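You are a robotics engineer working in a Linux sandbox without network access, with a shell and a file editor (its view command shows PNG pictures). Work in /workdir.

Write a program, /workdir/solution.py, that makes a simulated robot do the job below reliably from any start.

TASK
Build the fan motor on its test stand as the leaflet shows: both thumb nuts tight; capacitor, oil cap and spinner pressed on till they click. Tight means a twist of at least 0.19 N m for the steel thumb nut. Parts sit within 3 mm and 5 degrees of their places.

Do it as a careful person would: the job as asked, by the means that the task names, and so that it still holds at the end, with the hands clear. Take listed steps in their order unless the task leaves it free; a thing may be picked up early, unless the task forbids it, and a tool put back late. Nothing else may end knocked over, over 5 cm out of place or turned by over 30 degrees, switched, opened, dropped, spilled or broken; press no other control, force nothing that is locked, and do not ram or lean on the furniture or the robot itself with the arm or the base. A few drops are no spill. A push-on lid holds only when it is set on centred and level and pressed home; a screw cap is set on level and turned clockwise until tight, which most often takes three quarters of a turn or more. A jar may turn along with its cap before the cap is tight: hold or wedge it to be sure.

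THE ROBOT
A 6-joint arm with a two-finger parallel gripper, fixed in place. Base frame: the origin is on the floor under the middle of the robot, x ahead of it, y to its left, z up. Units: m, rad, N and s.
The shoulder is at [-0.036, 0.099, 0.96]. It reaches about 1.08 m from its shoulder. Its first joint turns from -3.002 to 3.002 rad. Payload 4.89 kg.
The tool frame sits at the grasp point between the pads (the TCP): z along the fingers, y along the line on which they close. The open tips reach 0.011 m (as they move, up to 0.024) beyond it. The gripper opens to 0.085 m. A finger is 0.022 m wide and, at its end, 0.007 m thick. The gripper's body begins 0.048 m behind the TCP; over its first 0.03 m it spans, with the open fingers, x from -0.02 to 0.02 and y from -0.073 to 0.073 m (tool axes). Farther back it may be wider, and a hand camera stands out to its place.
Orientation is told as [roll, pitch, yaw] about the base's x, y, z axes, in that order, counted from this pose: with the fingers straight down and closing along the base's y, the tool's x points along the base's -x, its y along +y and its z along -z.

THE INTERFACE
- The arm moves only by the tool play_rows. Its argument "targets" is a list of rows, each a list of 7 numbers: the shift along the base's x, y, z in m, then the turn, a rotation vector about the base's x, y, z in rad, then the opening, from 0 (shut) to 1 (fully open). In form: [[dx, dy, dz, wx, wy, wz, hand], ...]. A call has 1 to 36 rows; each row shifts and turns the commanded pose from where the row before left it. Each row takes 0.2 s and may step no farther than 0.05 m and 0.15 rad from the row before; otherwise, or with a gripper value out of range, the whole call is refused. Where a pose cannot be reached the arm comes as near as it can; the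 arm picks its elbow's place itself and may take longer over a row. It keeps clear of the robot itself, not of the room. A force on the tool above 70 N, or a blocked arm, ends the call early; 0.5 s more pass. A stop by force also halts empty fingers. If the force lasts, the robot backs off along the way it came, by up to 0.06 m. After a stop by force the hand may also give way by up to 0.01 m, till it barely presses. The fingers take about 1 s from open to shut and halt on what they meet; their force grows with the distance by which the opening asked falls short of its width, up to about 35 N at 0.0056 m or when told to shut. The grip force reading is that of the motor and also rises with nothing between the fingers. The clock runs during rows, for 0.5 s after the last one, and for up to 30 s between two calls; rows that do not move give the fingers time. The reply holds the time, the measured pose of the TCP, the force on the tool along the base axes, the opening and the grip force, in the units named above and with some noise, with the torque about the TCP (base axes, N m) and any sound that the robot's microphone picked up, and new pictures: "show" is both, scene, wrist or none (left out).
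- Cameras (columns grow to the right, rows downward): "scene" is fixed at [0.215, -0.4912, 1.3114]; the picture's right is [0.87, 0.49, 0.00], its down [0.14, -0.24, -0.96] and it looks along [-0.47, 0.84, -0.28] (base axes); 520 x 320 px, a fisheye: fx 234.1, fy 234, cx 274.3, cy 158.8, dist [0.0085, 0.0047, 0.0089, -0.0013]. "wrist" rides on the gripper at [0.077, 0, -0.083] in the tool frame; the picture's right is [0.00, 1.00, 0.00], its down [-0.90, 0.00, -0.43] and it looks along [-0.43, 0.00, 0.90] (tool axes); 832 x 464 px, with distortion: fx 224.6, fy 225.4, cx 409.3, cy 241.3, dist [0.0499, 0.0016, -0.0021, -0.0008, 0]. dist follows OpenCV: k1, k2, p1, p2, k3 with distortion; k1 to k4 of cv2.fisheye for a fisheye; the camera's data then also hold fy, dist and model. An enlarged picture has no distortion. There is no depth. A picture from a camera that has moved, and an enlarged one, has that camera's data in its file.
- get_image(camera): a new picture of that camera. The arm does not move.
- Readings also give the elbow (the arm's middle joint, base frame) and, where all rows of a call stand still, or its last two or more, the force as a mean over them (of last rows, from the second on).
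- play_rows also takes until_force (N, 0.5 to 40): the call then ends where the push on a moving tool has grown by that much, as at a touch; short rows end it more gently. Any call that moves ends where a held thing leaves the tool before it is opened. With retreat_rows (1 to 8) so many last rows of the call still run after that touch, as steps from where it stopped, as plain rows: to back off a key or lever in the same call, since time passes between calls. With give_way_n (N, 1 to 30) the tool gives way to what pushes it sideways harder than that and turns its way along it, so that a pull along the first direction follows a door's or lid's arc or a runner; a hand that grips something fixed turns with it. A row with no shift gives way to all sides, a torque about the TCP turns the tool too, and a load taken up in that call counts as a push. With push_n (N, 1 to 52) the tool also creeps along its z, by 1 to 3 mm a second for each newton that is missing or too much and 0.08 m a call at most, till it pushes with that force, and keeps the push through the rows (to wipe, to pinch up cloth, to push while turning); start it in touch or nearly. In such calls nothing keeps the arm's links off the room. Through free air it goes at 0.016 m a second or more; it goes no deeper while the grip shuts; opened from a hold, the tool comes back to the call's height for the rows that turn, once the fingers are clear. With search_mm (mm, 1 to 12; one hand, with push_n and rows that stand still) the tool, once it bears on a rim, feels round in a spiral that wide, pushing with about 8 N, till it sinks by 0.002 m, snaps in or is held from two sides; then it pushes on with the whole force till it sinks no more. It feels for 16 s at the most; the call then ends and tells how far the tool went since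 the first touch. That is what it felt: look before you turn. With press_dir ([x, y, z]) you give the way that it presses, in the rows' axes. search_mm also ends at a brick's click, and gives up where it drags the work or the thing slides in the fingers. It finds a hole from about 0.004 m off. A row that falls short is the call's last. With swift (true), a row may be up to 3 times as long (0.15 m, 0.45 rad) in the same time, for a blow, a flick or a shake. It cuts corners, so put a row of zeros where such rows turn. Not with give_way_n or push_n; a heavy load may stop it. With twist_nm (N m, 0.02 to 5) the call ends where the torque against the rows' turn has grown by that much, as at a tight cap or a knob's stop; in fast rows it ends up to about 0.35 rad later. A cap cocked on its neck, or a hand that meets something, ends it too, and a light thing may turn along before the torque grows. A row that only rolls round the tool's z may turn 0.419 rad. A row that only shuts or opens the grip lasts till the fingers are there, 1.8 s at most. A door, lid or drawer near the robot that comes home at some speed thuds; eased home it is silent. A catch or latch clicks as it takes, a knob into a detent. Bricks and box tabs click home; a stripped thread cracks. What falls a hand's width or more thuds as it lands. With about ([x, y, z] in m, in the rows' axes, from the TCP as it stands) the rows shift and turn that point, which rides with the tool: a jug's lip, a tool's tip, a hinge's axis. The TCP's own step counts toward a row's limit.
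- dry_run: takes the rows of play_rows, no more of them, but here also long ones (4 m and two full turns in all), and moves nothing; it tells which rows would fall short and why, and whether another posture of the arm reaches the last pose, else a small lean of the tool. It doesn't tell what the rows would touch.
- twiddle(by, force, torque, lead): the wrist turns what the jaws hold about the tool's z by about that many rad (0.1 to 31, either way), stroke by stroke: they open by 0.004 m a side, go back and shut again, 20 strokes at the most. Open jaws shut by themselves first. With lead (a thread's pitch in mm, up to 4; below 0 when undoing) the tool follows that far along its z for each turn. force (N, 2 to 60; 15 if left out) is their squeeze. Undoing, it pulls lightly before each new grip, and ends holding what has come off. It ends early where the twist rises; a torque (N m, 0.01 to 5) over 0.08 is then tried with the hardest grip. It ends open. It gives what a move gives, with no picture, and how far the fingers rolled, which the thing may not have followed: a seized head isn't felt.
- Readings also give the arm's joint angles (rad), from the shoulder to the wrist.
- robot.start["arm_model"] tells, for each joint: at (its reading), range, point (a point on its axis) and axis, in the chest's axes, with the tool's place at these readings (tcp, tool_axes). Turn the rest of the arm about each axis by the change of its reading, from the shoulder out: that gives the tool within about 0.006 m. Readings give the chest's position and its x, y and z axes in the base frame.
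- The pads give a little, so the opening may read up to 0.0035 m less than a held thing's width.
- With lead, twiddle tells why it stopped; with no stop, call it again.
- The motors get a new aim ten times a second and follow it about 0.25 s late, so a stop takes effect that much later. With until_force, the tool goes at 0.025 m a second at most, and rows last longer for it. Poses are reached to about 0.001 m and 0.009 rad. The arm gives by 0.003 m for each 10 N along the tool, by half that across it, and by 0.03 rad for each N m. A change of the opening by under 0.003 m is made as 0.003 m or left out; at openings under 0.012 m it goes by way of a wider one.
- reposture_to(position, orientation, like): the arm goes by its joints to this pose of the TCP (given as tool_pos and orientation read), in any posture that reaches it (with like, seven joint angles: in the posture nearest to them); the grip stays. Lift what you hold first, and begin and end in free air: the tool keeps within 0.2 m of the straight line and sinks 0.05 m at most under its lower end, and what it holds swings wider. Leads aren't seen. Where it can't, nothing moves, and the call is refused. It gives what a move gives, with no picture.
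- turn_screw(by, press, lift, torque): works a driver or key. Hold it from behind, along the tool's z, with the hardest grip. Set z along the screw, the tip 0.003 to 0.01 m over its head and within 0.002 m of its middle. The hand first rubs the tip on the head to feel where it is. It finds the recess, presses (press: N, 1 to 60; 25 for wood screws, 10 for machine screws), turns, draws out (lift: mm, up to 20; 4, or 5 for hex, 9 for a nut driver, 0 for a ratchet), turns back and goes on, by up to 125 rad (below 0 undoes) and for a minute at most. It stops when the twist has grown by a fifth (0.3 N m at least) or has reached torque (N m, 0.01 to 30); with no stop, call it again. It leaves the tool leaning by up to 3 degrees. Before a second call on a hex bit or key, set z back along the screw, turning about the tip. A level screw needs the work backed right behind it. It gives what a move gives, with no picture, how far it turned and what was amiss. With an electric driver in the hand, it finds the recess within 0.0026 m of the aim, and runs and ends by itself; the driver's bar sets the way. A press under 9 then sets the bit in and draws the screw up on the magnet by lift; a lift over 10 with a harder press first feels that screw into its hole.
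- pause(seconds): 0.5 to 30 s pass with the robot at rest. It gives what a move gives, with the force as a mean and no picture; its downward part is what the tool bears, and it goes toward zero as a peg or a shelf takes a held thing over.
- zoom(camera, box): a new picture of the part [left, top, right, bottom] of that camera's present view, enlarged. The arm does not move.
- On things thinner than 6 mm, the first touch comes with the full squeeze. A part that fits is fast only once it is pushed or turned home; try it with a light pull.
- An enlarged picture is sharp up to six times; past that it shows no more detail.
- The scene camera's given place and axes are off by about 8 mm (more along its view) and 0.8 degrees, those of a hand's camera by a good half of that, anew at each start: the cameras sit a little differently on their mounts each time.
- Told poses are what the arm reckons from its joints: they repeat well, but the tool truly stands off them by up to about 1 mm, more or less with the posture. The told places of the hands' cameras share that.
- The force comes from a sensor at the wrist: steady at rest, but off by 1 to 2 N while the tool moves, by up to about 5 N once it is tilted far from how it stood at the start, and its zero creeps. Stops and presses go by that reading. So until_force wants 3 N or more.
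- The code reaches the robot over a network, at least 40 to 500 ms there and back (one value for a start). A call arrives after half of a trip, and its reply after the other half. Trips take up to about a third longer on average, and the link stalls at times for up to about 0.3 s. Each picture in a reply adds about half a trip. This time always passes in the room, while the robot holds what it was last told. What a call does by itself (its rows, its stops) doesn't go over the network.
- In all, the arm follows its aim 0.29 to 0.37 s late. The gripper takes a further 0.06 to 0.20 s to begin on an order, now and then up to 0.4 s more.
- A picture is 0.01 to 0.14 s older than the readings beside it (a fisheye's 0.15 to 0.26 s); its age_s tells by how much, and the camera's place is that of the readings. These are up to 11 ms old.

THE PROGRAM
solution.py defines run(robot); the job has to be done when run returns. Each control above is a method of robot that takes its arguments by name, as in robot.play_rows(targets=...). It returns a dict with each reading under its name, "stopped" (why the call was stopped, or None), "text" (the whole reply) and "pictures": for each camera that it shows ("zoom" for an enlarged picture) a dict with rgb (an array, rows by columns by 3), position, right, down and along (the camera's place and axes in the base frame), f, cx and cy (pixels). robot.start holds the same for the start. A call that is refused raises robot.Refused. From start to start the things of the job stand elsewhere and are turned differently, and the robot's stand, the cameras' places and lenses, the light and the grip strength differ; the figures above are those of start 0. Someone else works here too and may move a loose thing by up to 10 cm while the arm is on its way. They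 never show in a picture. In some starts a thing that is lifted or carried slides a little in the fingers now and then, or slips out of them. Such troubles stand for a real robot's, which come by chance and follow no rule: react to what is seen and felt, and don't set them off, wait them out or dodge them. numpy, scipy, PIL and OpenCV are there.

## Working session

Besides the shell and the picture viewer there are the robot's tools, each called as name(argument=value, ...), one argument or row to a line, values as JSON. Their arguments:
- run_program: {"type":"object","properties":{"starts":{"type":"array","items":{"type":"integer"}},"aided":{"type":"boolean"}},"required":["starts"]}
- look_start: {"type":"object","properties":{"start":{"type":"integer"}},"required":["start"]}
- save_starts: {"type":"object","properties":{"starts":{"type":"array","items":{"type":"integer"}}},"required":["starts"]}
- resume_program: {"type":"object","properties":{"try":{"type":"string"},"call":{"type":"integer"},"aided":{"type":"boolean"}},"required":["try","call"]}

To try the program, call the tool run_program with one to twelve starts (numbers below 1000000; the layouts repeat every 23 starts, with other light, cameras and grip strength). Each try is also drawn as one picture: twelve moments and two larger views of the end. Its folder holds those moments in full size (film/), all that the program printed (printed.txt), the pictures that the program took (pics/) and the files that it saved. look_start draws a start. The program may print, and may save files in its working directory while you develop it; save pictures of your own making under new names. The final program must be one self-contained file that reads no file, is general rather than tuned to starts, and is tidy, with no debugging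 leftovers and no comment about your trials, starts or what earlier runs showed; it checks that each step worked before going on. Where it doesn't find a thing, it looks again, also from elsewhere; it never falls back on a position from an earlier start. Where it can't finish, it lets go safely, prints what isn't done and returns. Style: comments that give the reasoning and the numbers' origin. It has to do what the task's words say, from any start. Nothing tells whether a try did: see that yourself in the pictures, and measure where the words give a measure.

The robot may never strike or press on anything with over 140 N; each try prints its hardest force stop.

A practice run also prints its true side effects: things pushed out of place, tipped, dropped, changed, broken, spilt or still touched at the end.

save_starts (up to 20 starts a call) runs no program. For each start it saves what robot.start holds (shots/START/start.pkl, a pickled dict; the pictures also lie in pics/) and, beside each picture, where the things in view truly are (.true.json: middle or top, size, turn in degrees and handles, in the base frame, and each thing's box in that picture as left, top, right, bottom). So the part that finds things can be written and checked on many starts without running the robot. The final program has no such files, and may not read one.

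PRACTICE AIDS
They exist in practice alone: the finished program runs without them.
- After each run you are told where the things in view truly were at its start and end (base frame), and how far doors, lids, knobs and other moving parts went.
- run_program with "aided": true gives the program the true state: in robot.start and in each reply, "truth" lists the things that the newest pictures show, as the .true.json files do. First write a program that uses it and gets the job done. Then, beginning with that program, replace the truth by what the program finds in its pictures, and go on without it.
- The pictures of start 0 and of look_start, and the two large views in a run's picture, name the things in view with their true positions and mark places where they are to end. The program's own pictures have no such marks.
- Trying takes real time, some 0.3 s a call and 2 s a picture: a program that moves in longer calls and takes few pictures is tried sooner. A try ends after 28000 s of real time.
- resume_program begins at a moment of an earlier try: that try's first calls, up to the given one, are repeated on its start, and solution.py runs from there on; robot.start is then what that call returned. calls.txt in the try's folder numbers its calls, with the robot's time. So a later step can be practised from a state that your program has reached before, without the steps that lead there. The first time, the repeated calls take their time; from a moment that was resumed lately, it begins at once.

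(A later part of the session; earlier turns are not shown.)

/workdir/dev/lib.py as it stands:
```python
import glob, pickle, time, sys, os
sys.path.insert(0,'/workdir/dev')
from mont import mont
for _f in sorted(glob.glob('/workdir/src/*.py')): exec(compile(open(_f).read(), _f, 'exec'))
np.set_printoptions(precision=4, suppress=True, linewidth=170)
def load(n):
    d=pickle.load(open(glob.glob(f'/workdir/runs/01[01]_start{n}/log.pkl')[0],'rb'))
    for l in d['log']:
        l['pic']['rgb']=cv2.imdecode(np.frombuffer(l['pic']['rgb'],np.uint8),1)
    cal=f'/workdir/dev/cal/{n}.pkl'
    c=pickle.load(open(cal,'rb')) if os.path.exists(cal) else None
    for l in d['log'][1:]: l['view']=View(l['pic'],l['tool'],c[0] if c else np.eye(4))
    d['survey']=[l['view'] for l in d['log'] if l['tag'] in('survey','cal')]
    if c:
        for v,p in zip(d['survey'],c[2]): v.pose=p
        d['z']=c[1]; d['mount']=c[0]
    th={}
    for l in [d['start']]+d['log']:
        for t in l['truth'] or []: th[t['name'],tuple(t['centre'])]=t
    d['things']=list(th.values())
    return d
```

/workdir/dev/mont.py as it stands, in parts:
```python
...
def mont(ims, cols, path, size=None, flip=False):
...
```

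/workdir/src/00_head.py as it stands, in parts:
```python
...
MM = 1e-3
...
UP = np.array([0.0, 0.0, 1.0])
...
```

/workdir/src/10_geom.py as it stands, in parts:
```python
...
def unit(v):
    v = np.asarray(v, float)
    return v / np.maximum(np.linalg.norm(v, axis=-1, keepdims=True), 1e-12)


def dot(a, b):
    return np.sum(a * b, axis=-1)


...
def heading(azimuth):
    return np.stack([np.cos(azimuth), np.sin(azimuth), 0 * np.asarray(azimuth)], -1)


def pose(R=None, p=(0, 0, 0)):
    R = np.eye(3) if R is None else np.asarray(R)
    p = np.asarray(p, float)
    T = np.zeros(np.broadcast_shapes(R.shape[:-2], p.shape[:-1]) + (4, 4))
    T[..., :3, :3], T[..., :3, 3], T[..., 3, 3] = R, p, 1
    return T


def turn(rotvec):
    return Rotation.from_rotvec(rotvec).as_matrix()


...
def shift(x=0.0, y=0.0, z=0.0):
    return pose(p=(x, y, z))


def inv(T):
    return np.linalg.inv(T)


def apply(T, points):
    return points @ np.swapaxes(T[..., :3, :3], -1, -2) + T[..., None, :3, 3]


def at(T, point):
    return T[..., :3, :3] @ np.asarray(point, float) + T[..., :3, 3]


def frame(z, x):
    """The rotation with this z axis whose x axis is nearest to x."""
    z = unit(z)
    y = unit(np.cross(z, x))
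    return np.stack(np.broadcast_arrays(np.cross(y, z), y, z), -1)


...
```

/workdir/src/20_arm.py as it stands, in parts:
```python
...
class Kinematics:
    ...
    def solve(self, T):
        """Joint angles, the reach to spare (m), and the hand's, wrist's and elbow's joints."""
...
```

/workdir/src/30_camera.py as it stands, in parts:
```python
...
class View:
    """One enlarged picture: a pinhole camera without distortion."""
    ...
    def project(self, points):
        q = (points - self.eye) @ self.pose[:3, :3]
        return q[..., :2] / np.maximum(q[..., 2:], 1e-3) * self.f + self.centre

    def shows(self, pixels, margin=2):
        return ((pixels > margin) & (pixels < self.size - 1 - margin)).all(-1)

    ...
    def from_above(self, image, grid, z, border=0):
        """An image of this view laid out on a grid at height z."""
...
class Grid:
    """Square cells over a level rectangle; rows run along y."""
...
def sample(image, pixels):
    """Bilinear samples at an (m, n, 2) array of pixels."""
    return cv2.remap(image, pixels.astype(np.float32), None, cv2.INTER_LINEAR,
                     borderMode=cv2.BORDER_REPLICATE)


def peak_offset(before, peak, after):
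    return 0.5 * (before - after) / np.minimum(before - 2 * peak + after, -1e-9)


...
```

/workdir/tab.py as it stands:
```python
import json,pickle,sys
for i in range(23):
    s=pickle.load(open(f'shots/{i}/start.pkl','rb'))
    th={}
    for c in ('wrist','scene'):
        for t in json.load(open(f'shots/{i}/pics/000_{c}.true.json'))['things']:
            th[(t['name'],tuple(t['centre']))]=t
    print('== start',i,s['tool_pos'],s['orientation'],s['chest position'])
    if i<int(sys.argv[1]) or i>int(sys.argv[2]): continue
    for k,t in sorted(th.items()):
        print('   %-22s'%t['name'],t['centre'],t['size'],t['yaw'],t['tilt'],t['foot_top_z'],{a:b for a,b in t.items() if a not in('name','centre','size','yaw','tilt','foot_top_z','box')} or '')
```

```bash
cd /workdir && cat dev/mont.py && python3 tab.py 0 2 | grep -v "== start [3-9] \|== start [12][0-9] " | head -80; ls runs; ls pics
```

```text
import cv2, numpy as np
def mont(ims, cols, path, size=None, flip=False):
    if size: ims=[cv2.resize(i,size,interpolation=cv2.INTER_AREA) for i in ims]
    if flip: ims=[np.ascontiguousarray(i[::-1,::-1]) for i in ims]
    h=max(i.shape[0] for i in ims); w=max(i.shape[1] for i in ims)
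    rows=(len(ims)+cols-1)//cols
    out=np.zeros((rows*h,cols*w,3),np.uint8)
    for k,i in enumerate(ims): out[k//cols*h:k//cols*h+i.shape[0],k%cols*w:k%cols*w+i.shape[1]]=i
    cv2.imwrite(path,out[...,::-1])
== start 0 [0.3216, 0.4404, 1.1192] [0.0, 0.0, 0.0] [0.0001, -0.0, 0.9601]
   black oil cap          [0.665, 0.294, 0.777] [0.034, 0.034, 0.017] 104.0 0 [0.769, 0.786] 
   cage rotor             [0.689, 0.514, 0.833] [0.039, 0.039, 0.12] 150.0 3 [0.771, 0.894] 
   felt ring              [0.272, 0.819, 0.778] [0.028, 0.028, 0.007] -40.0 0 [0.775, 0.782] 
   felt ring              [0.318, 0.78, 0.778] [0.028, 0.028, 0.007] -40.0 0 [0.775, 0.782] 
   motor test stand       [0.527, 0.601, 0.812] [0.17, 0.12, 0.104] -145.0 0 [0.76, 0.864] 
   red rear bracket       [0.449, 0.682, 0.777] [0.088, 0.036, 0.024] 49.0 19 [0.76, 0.794] 
   rubber mount           [0.34, 0.737, 0.776] [0.018, 0.018, 0.014] 136.0 0 [0.769, 0.783] 
   rubber mount           [0.421, 0.739, 0.776] [0.018, 0.018, 0.014] -68.0 0 [0.769, 0.783] 
   silver front bracket   [0.343, 0.863, 0.782] [0.088, 0.036, 0.027] -40.0 0 [0.769, 0.796] 
   sleeve bearing         [0.375, 0.724, 0.776] [0.016, 0.016, 0.014] 66.0 0 [0.769, 0.783] 
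   sleeve bearing         [0.395, 0.766, 0.776] [0.016, 0.016, 0.014] 77.0 0 [0.769, 0.783] 
   steel thumb nut        [0.582, 0.378, 0.778] [0.025, 0.025, 0.019] -174.0 0 [0.769, 0.788] 
   steel thumb nut        [0.649, 0.478, 0.778] [0.025, 0.025, 0.019] -42.0 0 [0.769, 0.788] 
   teal fan blade         [0.818, 0.371, 0.783] [0.15, 0.15, 0.028] 90.0 1 [0.767, 0.799] 
   wound stator           [0.451, 0.798, 0.785] [0.086, 0.058, 0.032] -40.0 0 [0.769, 0.801] 
   yellow spacer          [0.666, 0.636, 0.765] [0.014, 0.014, 0.011] -127.0 0 [0.76, 0.771] 
== start 1 [0.0634, 0.5567, 1.1438] [0.0, 0.0, 0.0] [0.0001, -0.0001, 0.9601]
   black oil cap          [0.62, 0.301, 0.777] [0.034, 0.034, 0.017] -23.0 0 [0.769, 0.786] 
   cage rotor             [0.708, 0.605, 0.777] [0.039, 0.039, 0.12] 151.0 94 [0.751, 0.802] 
   felt ring              [0.272, 0.753, 0.778] [0.028, 0.028, 0.007] -45.0 0 [0.775, 0.782] 
   felt ring              [0.315, 0.711, 0.778] [0.028, 0.028, 0.007] -45.0 0 [0.775, 0.782] 
   motor test stand       [0.58, 0.591, 0.812] [0.17, 0.12, 0.104] -48.0 0 [0.76, 0.864] 
   red rear bracket       [0.421, 0.647, 0.786] [0.088, 0.036, 0.024] 115.0 19 [0.769, 0.804] 
   rubber mount           [0.233, 0.719, 0.776] [0.018, 0.018, 0.014] -141.0 0 [0.769, 0.783] 
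   rubber mount           [0.391, 0.839, 0.776] [0.018, 0.018, 0.014] 106.0 0 [0.769, 0.783] 
   silver front bracket   [0.346, 0.792, 0.782] [0.088, 0.036, 0.027] -45.0 0 [0.769, 0.796] 
   sleeve bearing         [0.31, 0.606, 0.776] [0.016, 0.016, 0.014] -36.0 0 [0.769, 0.783] 
   sleeve bearing         [0.354, 0.58, 0.776] [0.016, 0.016, 0.014] -45.0 0 [0.769, 0.783] 
   steel thumb nut        [0.586, 0.396, 0.778] [0.025, 0.025, 0.019] -90.0 0 [0.769, 0.788] 
   steel thumb nut        [0.762, 0.405, 0.778] [0.025, 0.025, 0.019] -114.0 0 [0.769, 0.788] 
   teal fan blade         [0.842, 0.289, 0.782] [0.15, 0.15, 0.028] 115.0 11 [0.749, 0.814] 
   wound stator           [0.449, 0.718, 0.785] [0.086, 0.058, 0.032] -45.0 0 [0.769, 0.801] 
   yellow spacer          [0.651, 0.501, 0.765] [0.014, 0.014, 0.011] 58.0 0 [0.76, 0.771] 
== start 2 [0.0919, 0.553, 1.133] [0.0, 0.0, 0.0] [-0.0, -0.0, 0.9601]
   black oil cap          [0.815, 0.261, 0.777] [0.034, 0.034, 0.017] 20.0 0 [0.769, 0.786] 
   cage rotor             [0.853, 0.415, 0.788] [0.039, 0.039, 0.12] 48.0 90 [0.761, 0.816] 
   felt ring              [0.343, 0.753, 0.778] [0.028, 0.028, 0.007] -45.0 0 [0.775, 0.782] 
   felt ring              [0.385, 0.711, 0.778] [0.028, 0.028, 0.007] -45.0 0 [0.775, 0.782] 
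   motor test stand       [0.615, 0.516, 0.812] [0.17, 0.12, 0.104] -138.0 0 [0.76, 0.864] 
   red rear bracket       [0.457, 0.537, 0.772] [0.088, 0.036, 0.024] 41.0 0 [0.76, 0.784] 
   rubber mount           [0.361, 0.675, 0.776] [0.018, 0.018, 0.014] -135.0 0 [0.769, 0.783] 
   rubber mount           [0.412, 0.751, 0.776] [0.018, 0.018, 0.014] -71.0 0 [0.769, 0.783] 
   silver front bracket   [0.473, 0.828, 0.782] [0.088, 0.036, 0.027] -40.0 0 [0.769, 0.796] 
   sleeve bearing         [0.363, 0.612, 0.776] [0.016, 0.016, 0.014] 165.0 0 [0.769, 0.783] 
   sleeve bearing         [0.537, 0.626, 0.767] [0.016, 0.016, 0.014] -65.0 0 [0.76, 0.774] 
   steel thumb nut        [0.681, 0.404, 0.778] [0.025, 0.025, 0.019] 37.0 0 [0.769, 0.788] 
   steel thumb nut        [0.7, 0.303, 0.778] [0.025, 0.025, 0.019] -41.0 0 [0.769, 0.788] 
   teal fan blade         [0.885, 0.361, 0.784] [0.15, 0.15, 0.028] -42.0 3 [0.765, 0.803] 
   wound stator           [0.497, 0.689, 0.785] [0.086, 0.058, 0.032] -147.0 0 [0.769, 0.801] 
   yellow spacer          [0.747, 0.616, 0.765] [0.014, 0.014, 0.011] 123.0 0 [0.76, 0.771] 
002_start1
004_start0
005_start0
006_start0
007_start0
008_start0
009_start0
009_start5
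010_start0
010_start1
010_start10
010_start11
010_start2
010_start3
010_start4
010_start5
010_start6
010_start7
010_start8
010_start9
011_start12
011_start13
011_start14
011_start15
011_start16
011_start17
011_start18
011_start19
011_start20
011_start21
011_start22
v.png
v2.png
v3.png
```

```bash
cd /workdir && export OMP_NUM_THREADS=1 OPENBLAS_NUM_THREADS=1 && cat > dev/t1.py <<'E'
from lib import *
d=load(int(sys.argv[1]))
mont([v.rgb for v in d['survey'][:13]]+[d['log'][0]['pic']['rgb']],3,'pics/v.png',(666,369),True)
E
python3 dev/t1.py 0
```

```text
(no output)
```

View /workdir/pics/v.png

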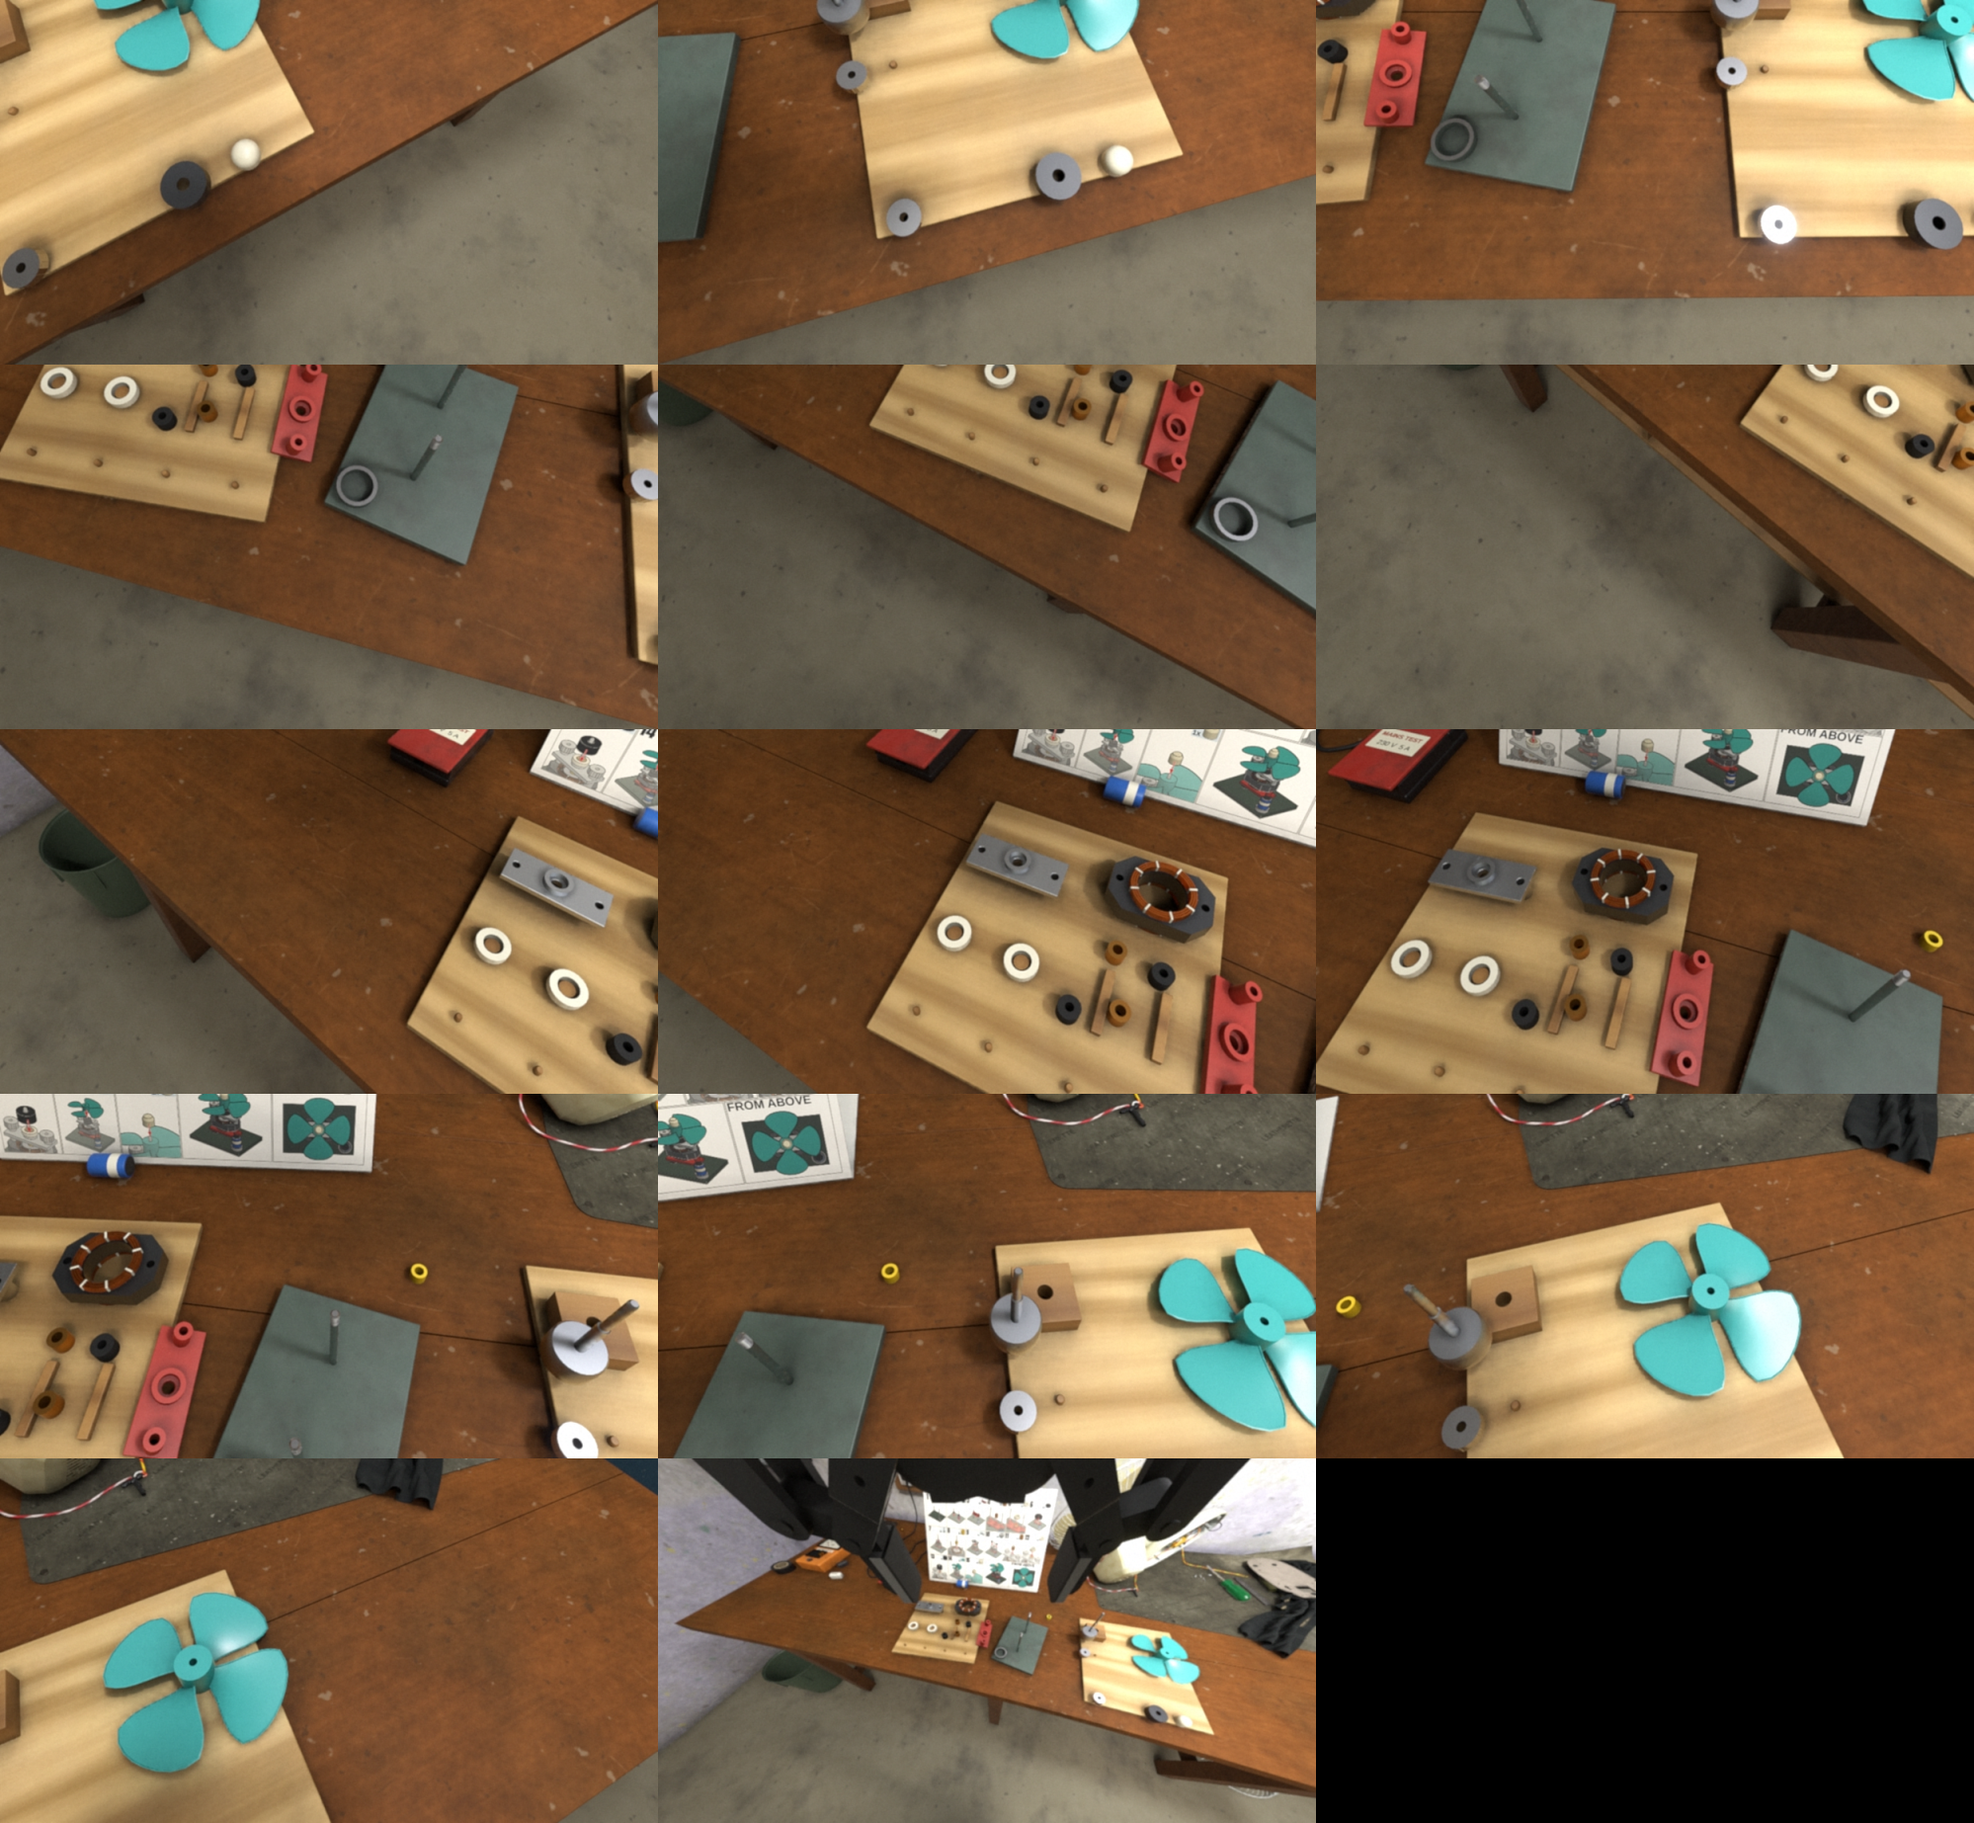

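```bash
cd /workdir && export OMP_NUM_THREADS=1 OPENBLAS_NUM_THREADS=1 && cat > dev/t2.py <<'E'
from lib import *
# montage of close looks: python dev/t2.py key cols starts...
key=sys.argv[1]; ims=[]
for n in map(int,sys.argv[3:]):
    d=load(n)
    for l in d['log']:
        if key in l['tag']:
            im=l['pic']['rgb'][::-1,::-1][:,186:646].copy()
            cv2.putText(im,str(n),(5,25),0,.9,(0,255,0),2); ims.append(im)
c=int(sys.argv[2]); s=min(460,1900//c)
mont(ims,c,'pics/v.png',(s,s))
print(len(ims))
E
python3 dev/t2.py rotor 6 0 1 2 3 4 6 9 11 12 14 20 21
```

```text
24
```

View /workdir/pics/v.png

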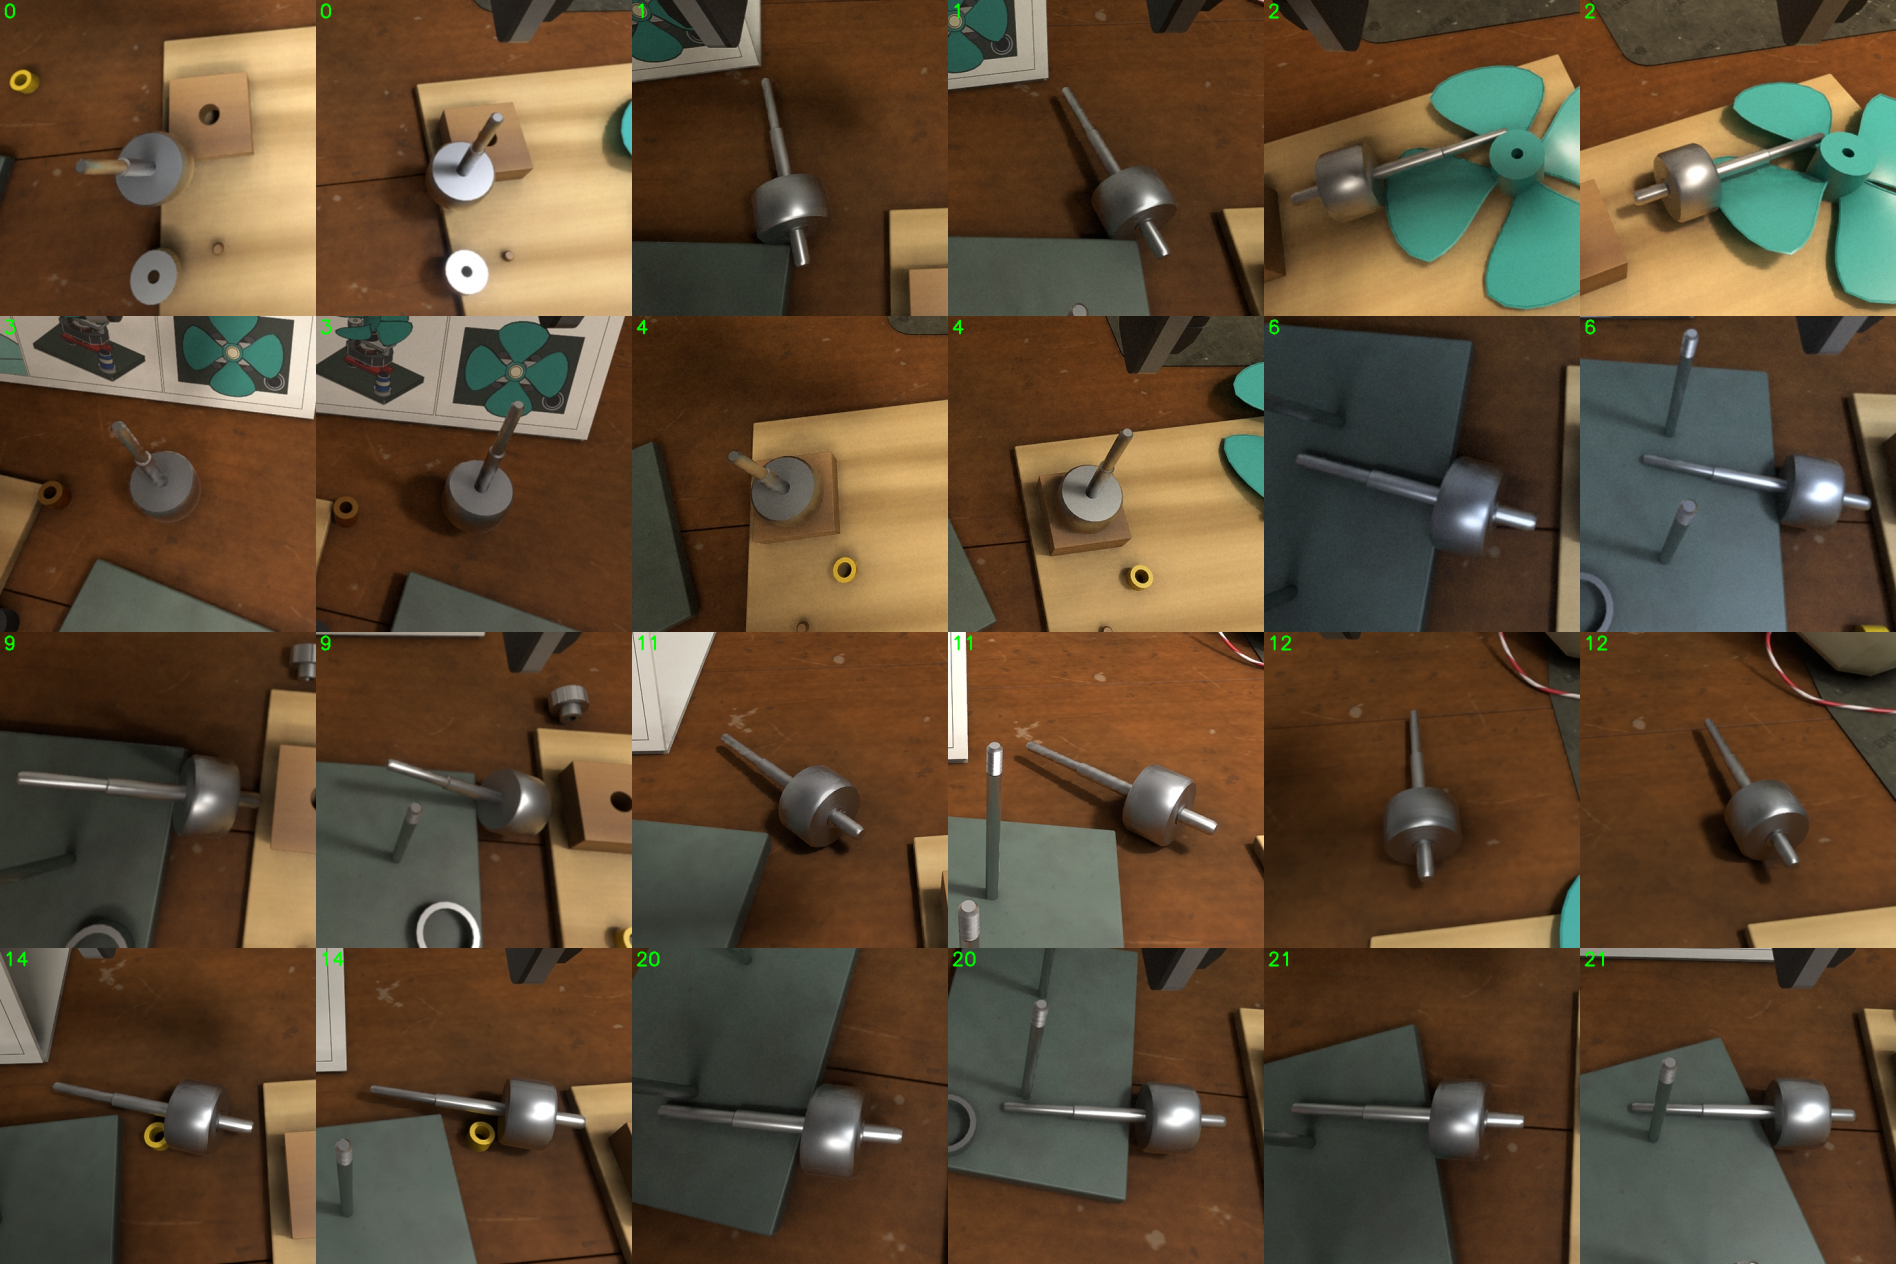

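```bash
cd /workdir && export OMP_NUM_THREADS=1 OPENBLAS_NUM_THREADS=1 && python3 dev/t2.py spinner 8 $(seq 0 22) && cp pics/v.png pics/v2.png && python3 dev/t2.py capacitor 8 $(seq 0 22)
```

```text
8
6
```

View /workdir/pics/v2.png

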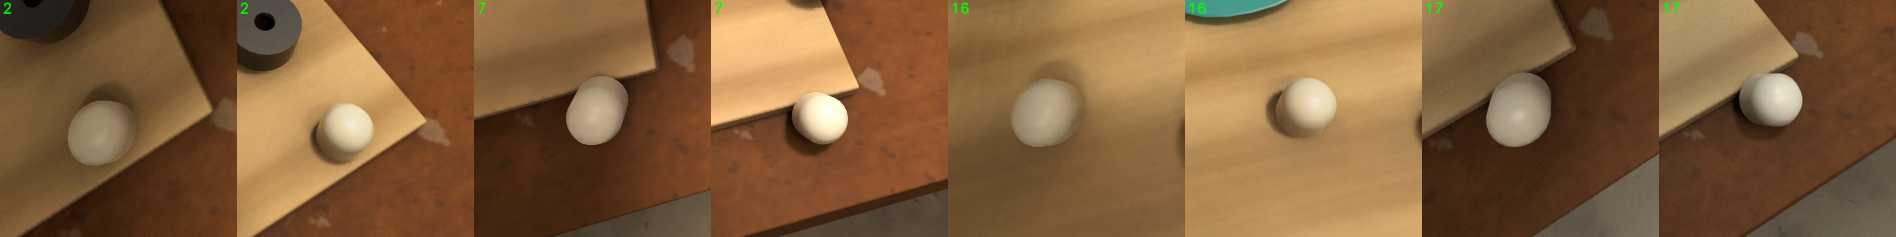

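View /workdir/pics/v.png

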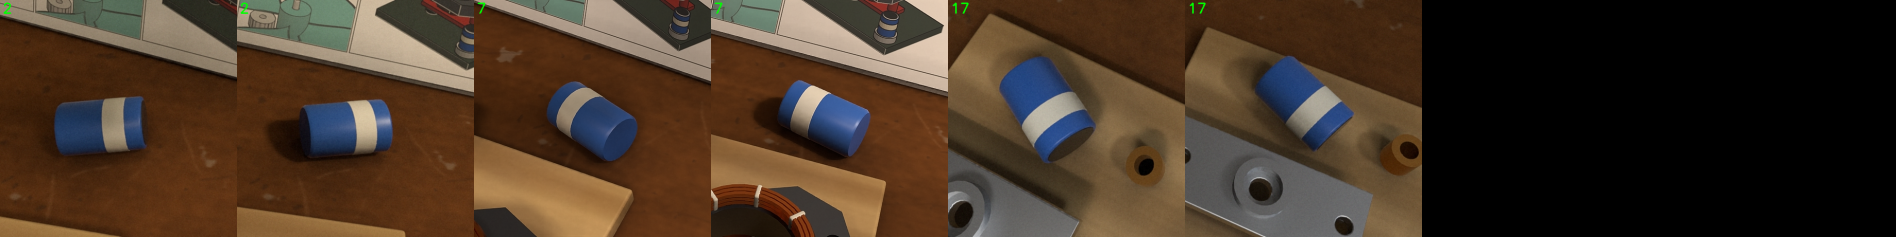

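```bash
cd /workdir && cat > src/40_shape.py <<'E'
# -------------------------------------------------------------------- shapes

def circle(r, z, x=0.0, count=48):
    return np.array([x, 0, z]) + r * heading(np.arange(count + 1) * 2 * np.pi / count)


def octagon(length, width, chamfer=0.0):
    a, b = length / 2, width / 2
    half = [(a, chamfer - b), (a, b - chamfer), (a - chamfer, b), (chamfer - a, b)]
    half = np.array(half if chamfer else half[:2])
    return np.vstack([half, -half])


def beads(line, spacing):
    """Evenly spaced points along a polyline, and the stretch of line that each stands for."""
    run = np.r_[0, np.cumsum(np.linalg.norm(np.diff(line, axis=0), axis=1))]
    marks = np.linspace(0, run[-1], 2 * int(np.ceil(run[-1] / spacing)) + 1)
    points = np.stack([np.interp(marks, run, line[:, k]) for k in range(3)], -1)
    return points[1::2], np.diff(points[::2], axis=0)


class Shape:
    """A thing as upright tubes (x, y, radius, low, high), convex blocks (outline, low, high),
    a dome (radius, low, high) and further lines that show on it; given in mm, kept in m."""

    def __init__(self, tubes=(), blocks=(), dome=None, lines=(), sheets=()):
        self.tubes = np.reshape(tubes, (-1, 5)) * MM
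        self.blocks = [(outline * MM, low * MM, high * MM) for outline, low, high in blocks]
        self.dome = None if dome is None else np.array(dome) * MM
        self.sheets = [sheet * MM for sheet in sheets]
        lines = [line * MM for line in lines] + self.sheets
        for x, y, r, low, high in self.tubes:
            lines += [circle(r, z) + [x, y, 0] for z in ((low,) if dome else (low, high))]
        for outline, low, high in self.blocks:
            for a, b in zip(outline, np.roll(outline, -1, 0)):
                corners = np.array([[*a, low], [*b, low], [*b, high], [*a, high]])
                lines += [corners[:2], corners[1:3], corners[2:]]
        self.skin = self.cover(2 * MM)
        low, high = self.skin.min(0), self.skin.max(0)
        self.height, self.middle = high[2], (low + high) / 2
        self.radius = np.linalg.norm(self.skin - self.middle, axis=1).max()
        self.spacing = np.clip(self.radius / 9, 1.2 * MM, 4 * MM)
        self.points, self.along = map(np.vstack, zip(*(beads(line, self.spacing) for line in lines)))

    def cover(self, spacing):
        """Points all over the surface."""
        def hull(rim, low, high):
            rings = [rim * [1, 1, 0] + z * UP for z in
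                     np.linspace(low, high, int((high - low) / spacing) + 2)]
            return [beads(ring, spacing)[0] for ring in rings] + lid(rings[0]) + lid(rings[-1])

        def lid(rim):
            middle = rim[:-1].mean(0)
            count = int(np.linalg.norm(rim - middle, axis=1).max() / spacing) + 1
            return [beads(middle + (rim - middle) * k / count, spacing)[0]
                    for k in range(1, count + 1)]

        points = [ring for sheet in self.sheets for ring in lid(sheet)]
        for x, y, r, low, high in self.tubes:
            points += hull(circle(r, 0) + [x, y, 0], low, high)
        for outline, low, high in self.blocks:
            points += hull(np.pad(np.vstack([outline, outline[:1]]), ((0, 0), (0, 1))), low, high)
        if self.dome is not None:
            r, low, high = self.dome
            points += [beads(circle(r * np.cos(a), low + (high - low) * np.sin(a)), spacing)[0]
                       for a in np.linspace(0.2, 1.5, 7)]
        return np.vstack(points)

    def edges(self, eye):
        """Points and stretches of the edges seen from an eye; hidden ones have no length."""
        eye = eye[..., None, :]
        lead = eye.shape[:-2]
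        points, along = [self.points], [self.along]
        for x, y, r, low, high in self.tubes:
            up, stretch = beads(np.array([[x, y, low], [x, y, high]]), self.spacing)
            dx, dy = eye[..., 0] - x, eye[..., 1] - y
            graze = np.arccos(np.minimum(r / np.hypot(dx, dy), 1))
            points += [up + r * heading(np.arctan2(dy, dx) + side * graze) for side in (-1, 1)]
            along += [stretch] * 2
        if self.dome is not None:
            r, low, high = self.dome
            size = np.array([r, r, high - low])
            sight = (eye - low * UP) / size
            far = np.linalg.norm(sight, axis=-1, keepdims=True)
            axes = np.swapaxes(frame(sight[..., 0, :], np.array([0.6, 0.8, 0.01])), -1, -2)
            rim, stretch = (v @ axes * np.sqrt(1 - far ** -2) for v in beads(circle(1, 0), 0.13))
            rim = rim + sight / far ** 2
            points.append(rim * size + low * UP)
            along.append(stretch * size * (rim[..., 2:] > 0))
        points, along = (np.concatenate([np.broadcast_to(p, lead + p.shape[-2:]) for p in part], -2)
                         for part in (points, along))
        return points, along * ~self.hides(points, eye)[..., None]

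    def hides(self, points, eye, skin=0.15 * MM):
        """Whether the line from each point to the eye runs through the shape."""
        x, y, z = np.moveaxis(points, -1, 0)
        dx, dy, dz = np.moveaxis(eye - points, -1, 0) + 1e-9
        hidden = np.zeros(dx.shape, bool)

        def crosses(low, high, enter, leave):
            a, b = (low + skin - z) / dz, (high - skin - z) / dz
            return (np.maximum(np.maximum(np.minimum(a, b), enter), 0)
                    < np.minimum(np.minimum(np.maximum(a, b), leave), 1))

        for cx, cy, r, low, high in self.tubes:
            a, b = dx * dx + dy * dy, (x - cx) * dx + (y - cy) * dy
            half = np.sqrt(np.maximum(b * b - a * ((x - cx) ** 2 + (y - cy) ** 2 - (r - skin) ** 2), 0))
            hidden |= crosses(low, high, (-b - half) / a, (-b + half) / a)
        for outline, low, high in self.blocks:
            enter, leave = 0.0, 1.0
            for corner, (ey, ex) in zip(outline, unit(np.roll(outline, -1, 0) - outline) * [-1, 1]):
                rate = dx * ex + dy * ey
                t = ((corner[0] - x) * ex + (corner[1] - y) * ey - skin) / rate
                enter = np.maximum(enter, np.where(rate < 0, t, 0))
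                leave = np.minimum(leave, np.where(rate > 0, t, 1))
            hidden |= crosses(low, high, enter, leave)
        return hidden


def outline_in(view, shape, T):
    """A shape's edges in a view: points, their pixels, the edges' normals and lengths in pixels."""
    points, along = shape.edges(at(inv(T), view.eye))
    pixels = view.project(apply(T, points))
    run = (view.project(apply(T, points + 0.01 * along)) - pixels) * 100
    length = np.linalg.norm(run, axis=-1) * view.shows(pixels)
    return apply(T, points), pixels, unit(run[..., ::-1] * [-1, 1]), length


def nearest_edge(view, pixels, normals, reach):
    """Along each normal: how many pixels off the likeliest edge lies, and how clear it is (0..1).

    Three parallel lines are averaged, which favours edges that run the expected way.
    """
    offsets = np.arange(-reach - 2, reach + 3.0)
    line = pixels[:, None] + offsets[:, None] * normals[:, None]
    aside = 1.5 * normals[:, None, ::-1] * [-1, 1]
    tone = sum(sample(view.tone, line + k * aside) for k in (-1, 0, 1)) / 3
    slope = np.linalg.norm(tone[:, 2:] - tone[:, :-2], axis=2)
    middle = slope[:, 1:-1]
    clear = np.clip((middle - 0.025) / 0.1, 0, 1) * (middle >= slope[:, :-2]) * (middle > slope[:, 2:])
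    best = (clear * np.exp(-(offsets[2:-2] / reach) ** 2)).argmax(1)
    rows = np.arange(len(best))
    fine = peak_offset(*(slope[rows, best + k] for k in range(3)))
    return best - reach + np.clip(fine, -0.5, 0.5), clear[rows, best]


def fit_edges(shape, T, views, reach=3 * MM, stiffness=None, screens=(), rounds=7):
    """Draws a pose onto the edges in the views; returns it with the edges' support.

    stiffness holds the pose to its start: one over the expected error, for three shifts and
    three turns in the base frame. screens are (shape, pose) pairs that may hide it.
    The support is the length of edge that is borne out, less that which is missing.
    """
    hold = np.diag([1 / 0.03] * 3 + [1 / 0.5] * 3) if stiffness is None else stiffness
    hold = hold.T @ hold
    moved = np.zeros(6)
    for band in np.r_[np.geomspace(reach, 0.5 * MM, rounds - 1), 0.5 * MM]:
        centre = at(T, shape.middle)
        terms, found, total = [], 0.0, 1e-9
        for view in views:
            points, pixels, normals, length = outline_in(view, shape, T)
            for screen, S in screens:
                length = length * ~screen.hides(apply(inv(S), points), at(inv(S), view.eye))
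            points, pixels, normals, length = (v[length > 0.3] for v in (points, pixels, normals, length))
            if len(points) < 8:
                continue
            scale = view.scale(centre)
            width = max(band * scale, 2.0)
            off, clear = nearest_edge(view, pixels, normals, int(np.ceil(width)))
            flat = (pixels - view.centre) / view.f
            pull = np.c_[normals, -dot(normals, flat)] @ view.pose[:3, :3].T * view.scale(points)[:, None]
            terms.append((np.c_[pull, np.cross(points - centre, pull)], off, clear * length, width, scale))
            found += np.sum(length / scale * clear * np.exp(-(off / (0.6 * width)) ** 2))
            total += np.sum(length / scale)
        step = np.zeros(6)
        for _ in range(4):
            H, g = hold.copy(), -hold @ moved
            for J, off, weight, width, scale in terms:
                # Each edge point counts as good to 0.5 mm for each millimetre of its length.
                w = weight / (1 + ((off - J @ step) / (0.35 * width)) ** 2) / scale ** 3 / (0.5 * MM) ** 2 / MM
                H += (J.T * w) @ J
                g += (J.T * w) @ off
            step = np.linalg.solve(H, g)
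        moved += step
        T = pose(turn(step[3:]), centre + step[:3]) @ shift(*-centre) @ T
    return T, found / total, total


E
cat > dev/draw.py <<'E'
from lib import *
def overlay(view, items, crop=None, size=None, dots=True):
    im=view.rgb.copy(); off=np.zeros(2); k=1
    if crop is not None:
        c=view.project(crop[0]); h=crop[1]*view.scale(crop[0]); k=size/(2*h); off=c-h
        im=cv2.warpAffine(im,np.array([[k,0,-off[0]*k],[0,k,-off[1]*k]]),(size,size),flags=cv2.INTER_CUBIC)
    for it in items:
        S,T=it[:2]; col=it[2] if len(it)>2 else (0,255,0)
        _,px,_,ln=outline_in(view,S,T)
        for u in (px[ln>0]-off)*k: cv2.circle(im,tuple(np.round(u*16).astype(int)),14,col,-1,cv2.LINE_AA,4)
    return np.ascontiguousarray(im[::-1,::-1])
def label(im,t,y=16):
    cv2.putText(im,t,(3,y),0,.5,(0,0,0),3); cv2.putText(im,t,(3,y),0,.5,(255,255,255),1); return im
def fit_dims(make,dims,free,obs,reaches=(3,2,1.5,1,.7,.5,.5,.5)):
    """obs: list of [T, views]; joint fit of poses and dims"""
    dims=dict(dims)
    for rc in reaches:
        S=make(**dims); Ss=[make(**dict(dims,**{f:dims[f]+1e-3})) for f in free]
        n=len(free); H=np.eye(n)*1e-2; g=np.zeros(n)
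        for o in obs:
            o[0]=T=fit_edges(S,o[0],o[1],rc*MM,rounds=3)[0] if rc<=1 else o[0]
            Js=[];rs=[];ws=[]
            c=at(T,S.middle)
            for v in o[1]:
                P,px,nr,ln=outline_in(v,S,T); ok=ln>.3
                if ok.sum()<8: continue
                sc=v.scale(c); wd=max(rc*MM*sc,2); off,cl=nearest_edge(v,px[ok],nr[ok],int(np.ceil(wd)))
                cols=[]
                for S2 in Ss:
                    p2=outline_in(v,S2,T)[1]
                    cols.append(dot(p2-px,nr)[ok]/1e-3 if p2.shape==px.shape else 0*off)
                flat=(px-v.centre)/v.f; pull=np.c_[nr,-dot(nr,flat)]@v.pose[:3,:3].T*v.scale(P)[:,None]
                Js.append(np.c_[np.array(cols).T,pull[ok]*MM,np.cross(P-c,pull)[ok]*.03]);rs.append(off);ws.append(cl*ln[ok]/sc/MM/(1+(off/(.35*wd))**2))
            J=np.vstack(Js);r=np.concatenate(rs);w=np.concatenate(ws)
            A=(J.T*w)@J; b=(J.T*w)@r; A[n:,n:]+=np.eye(6)*1e-1
            K=np.linalg.inv(A[n:,n:]); H+=A[:n,:n]-A[:n,n:]@K@A[n:,:n]; g+=b[:n]-A[:n,n:]@K@b[n:]
            o[2:]=[(K,A[n:,:n],b[n:],c)]
        x=np.linalg.solve(H,g)
        for f,e in zip(free,x): dims[f]+=e
        for o in obs:
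            K,B,b,c=o[2]; s=K@(b-B@x); o[0]=pose(turn(s[3:]*.03),c+s[:3]*MM)@shift(*-c)@o[0]
    return dims
E
cat > dev/t3.py <<'E'
from draw import *
d=load(0)
fan=[l for l in d['log'] if 'fan' in l['tag']]
L=pickle.load(open('/workdir/runs/007_start0/log.pkl','rb'))['log']
mont([l['pic']['rgb'] for l in fan]+[L[26]['pic']['rgb'],L[27]['pic']['rgb']],2,'pics/v.png',flip=True)
print(fan[0]['thing'])
E
export OMP_NUM_THREADS=1 OPENBLAS_NUM_THREADS=1; python3 dev/t3.py
```

```text
{'name': 'teal fan blade', 'centre': [0.818, 0.371, 0.783], 'size': [0.15, 0.15, 0.028], 'yaw': 90.0, 'tilt': 1, 'foot_top_z': [0.767, 0.799]}
```

View /workdir/pics/v.png

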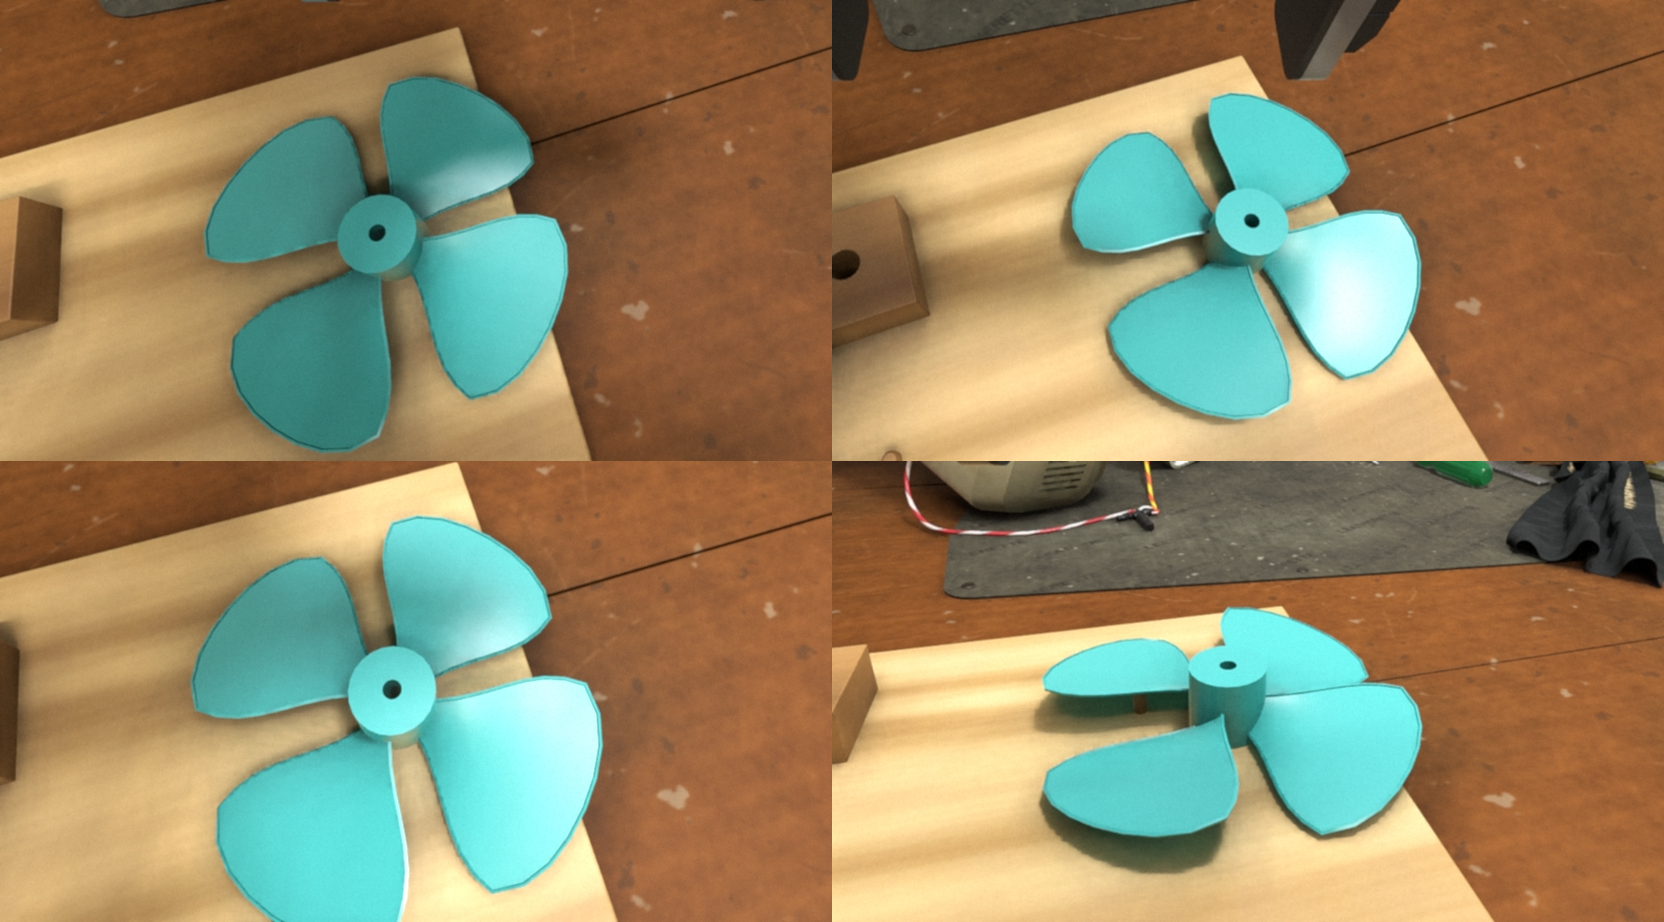

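```bash
cd /workdir && cat > dev/t3.py <<'E'
from draw import *
d=load(0)
fan=[l['view'] for l in d['log'] if 'fan' in l['tag']]
L=pickle.load(open('/workdir/runs/007_start0/log.pkl','rb'))['log']
vs=fan+[View(L[k]['pic'],None,d['mount']) for k in (26,27)]
c=np.array([.818,.371,.769])
hub=Shape([(0,0,15,0,28)],lines=[circle(3.1,28)])
T,s,_=fit_edges(hub,pose(p=c),vs,4*MM,np.diag([100,100,300,100,100,100.])); print(T,s)
g=Grid(T[:2,3]-.09,T[:2,3]+.09,.0002)
ims=[]
for z in (.772,.778,.784,.790):
    ims.append(np.mean([v.from_above(v.rgb,g,z) for v in vs],0).astype(np.uint8)[::-1])
mont(ims,2,'pics/v.png')
E
export OMP_NUM_THREADS=1 OPENBLAS_NUM_THREADS=1; python3 dev/t3.py
```

```text
[[ 1.      0.0003  0.004   0.817 ]
 [-0.0002  0.9998 -0.0216  0.3724]
 [-0.004   0.0216  0.9998  0.7701]
 [ 0.      0.      0.      1.    ]] 0.679677983239689
```

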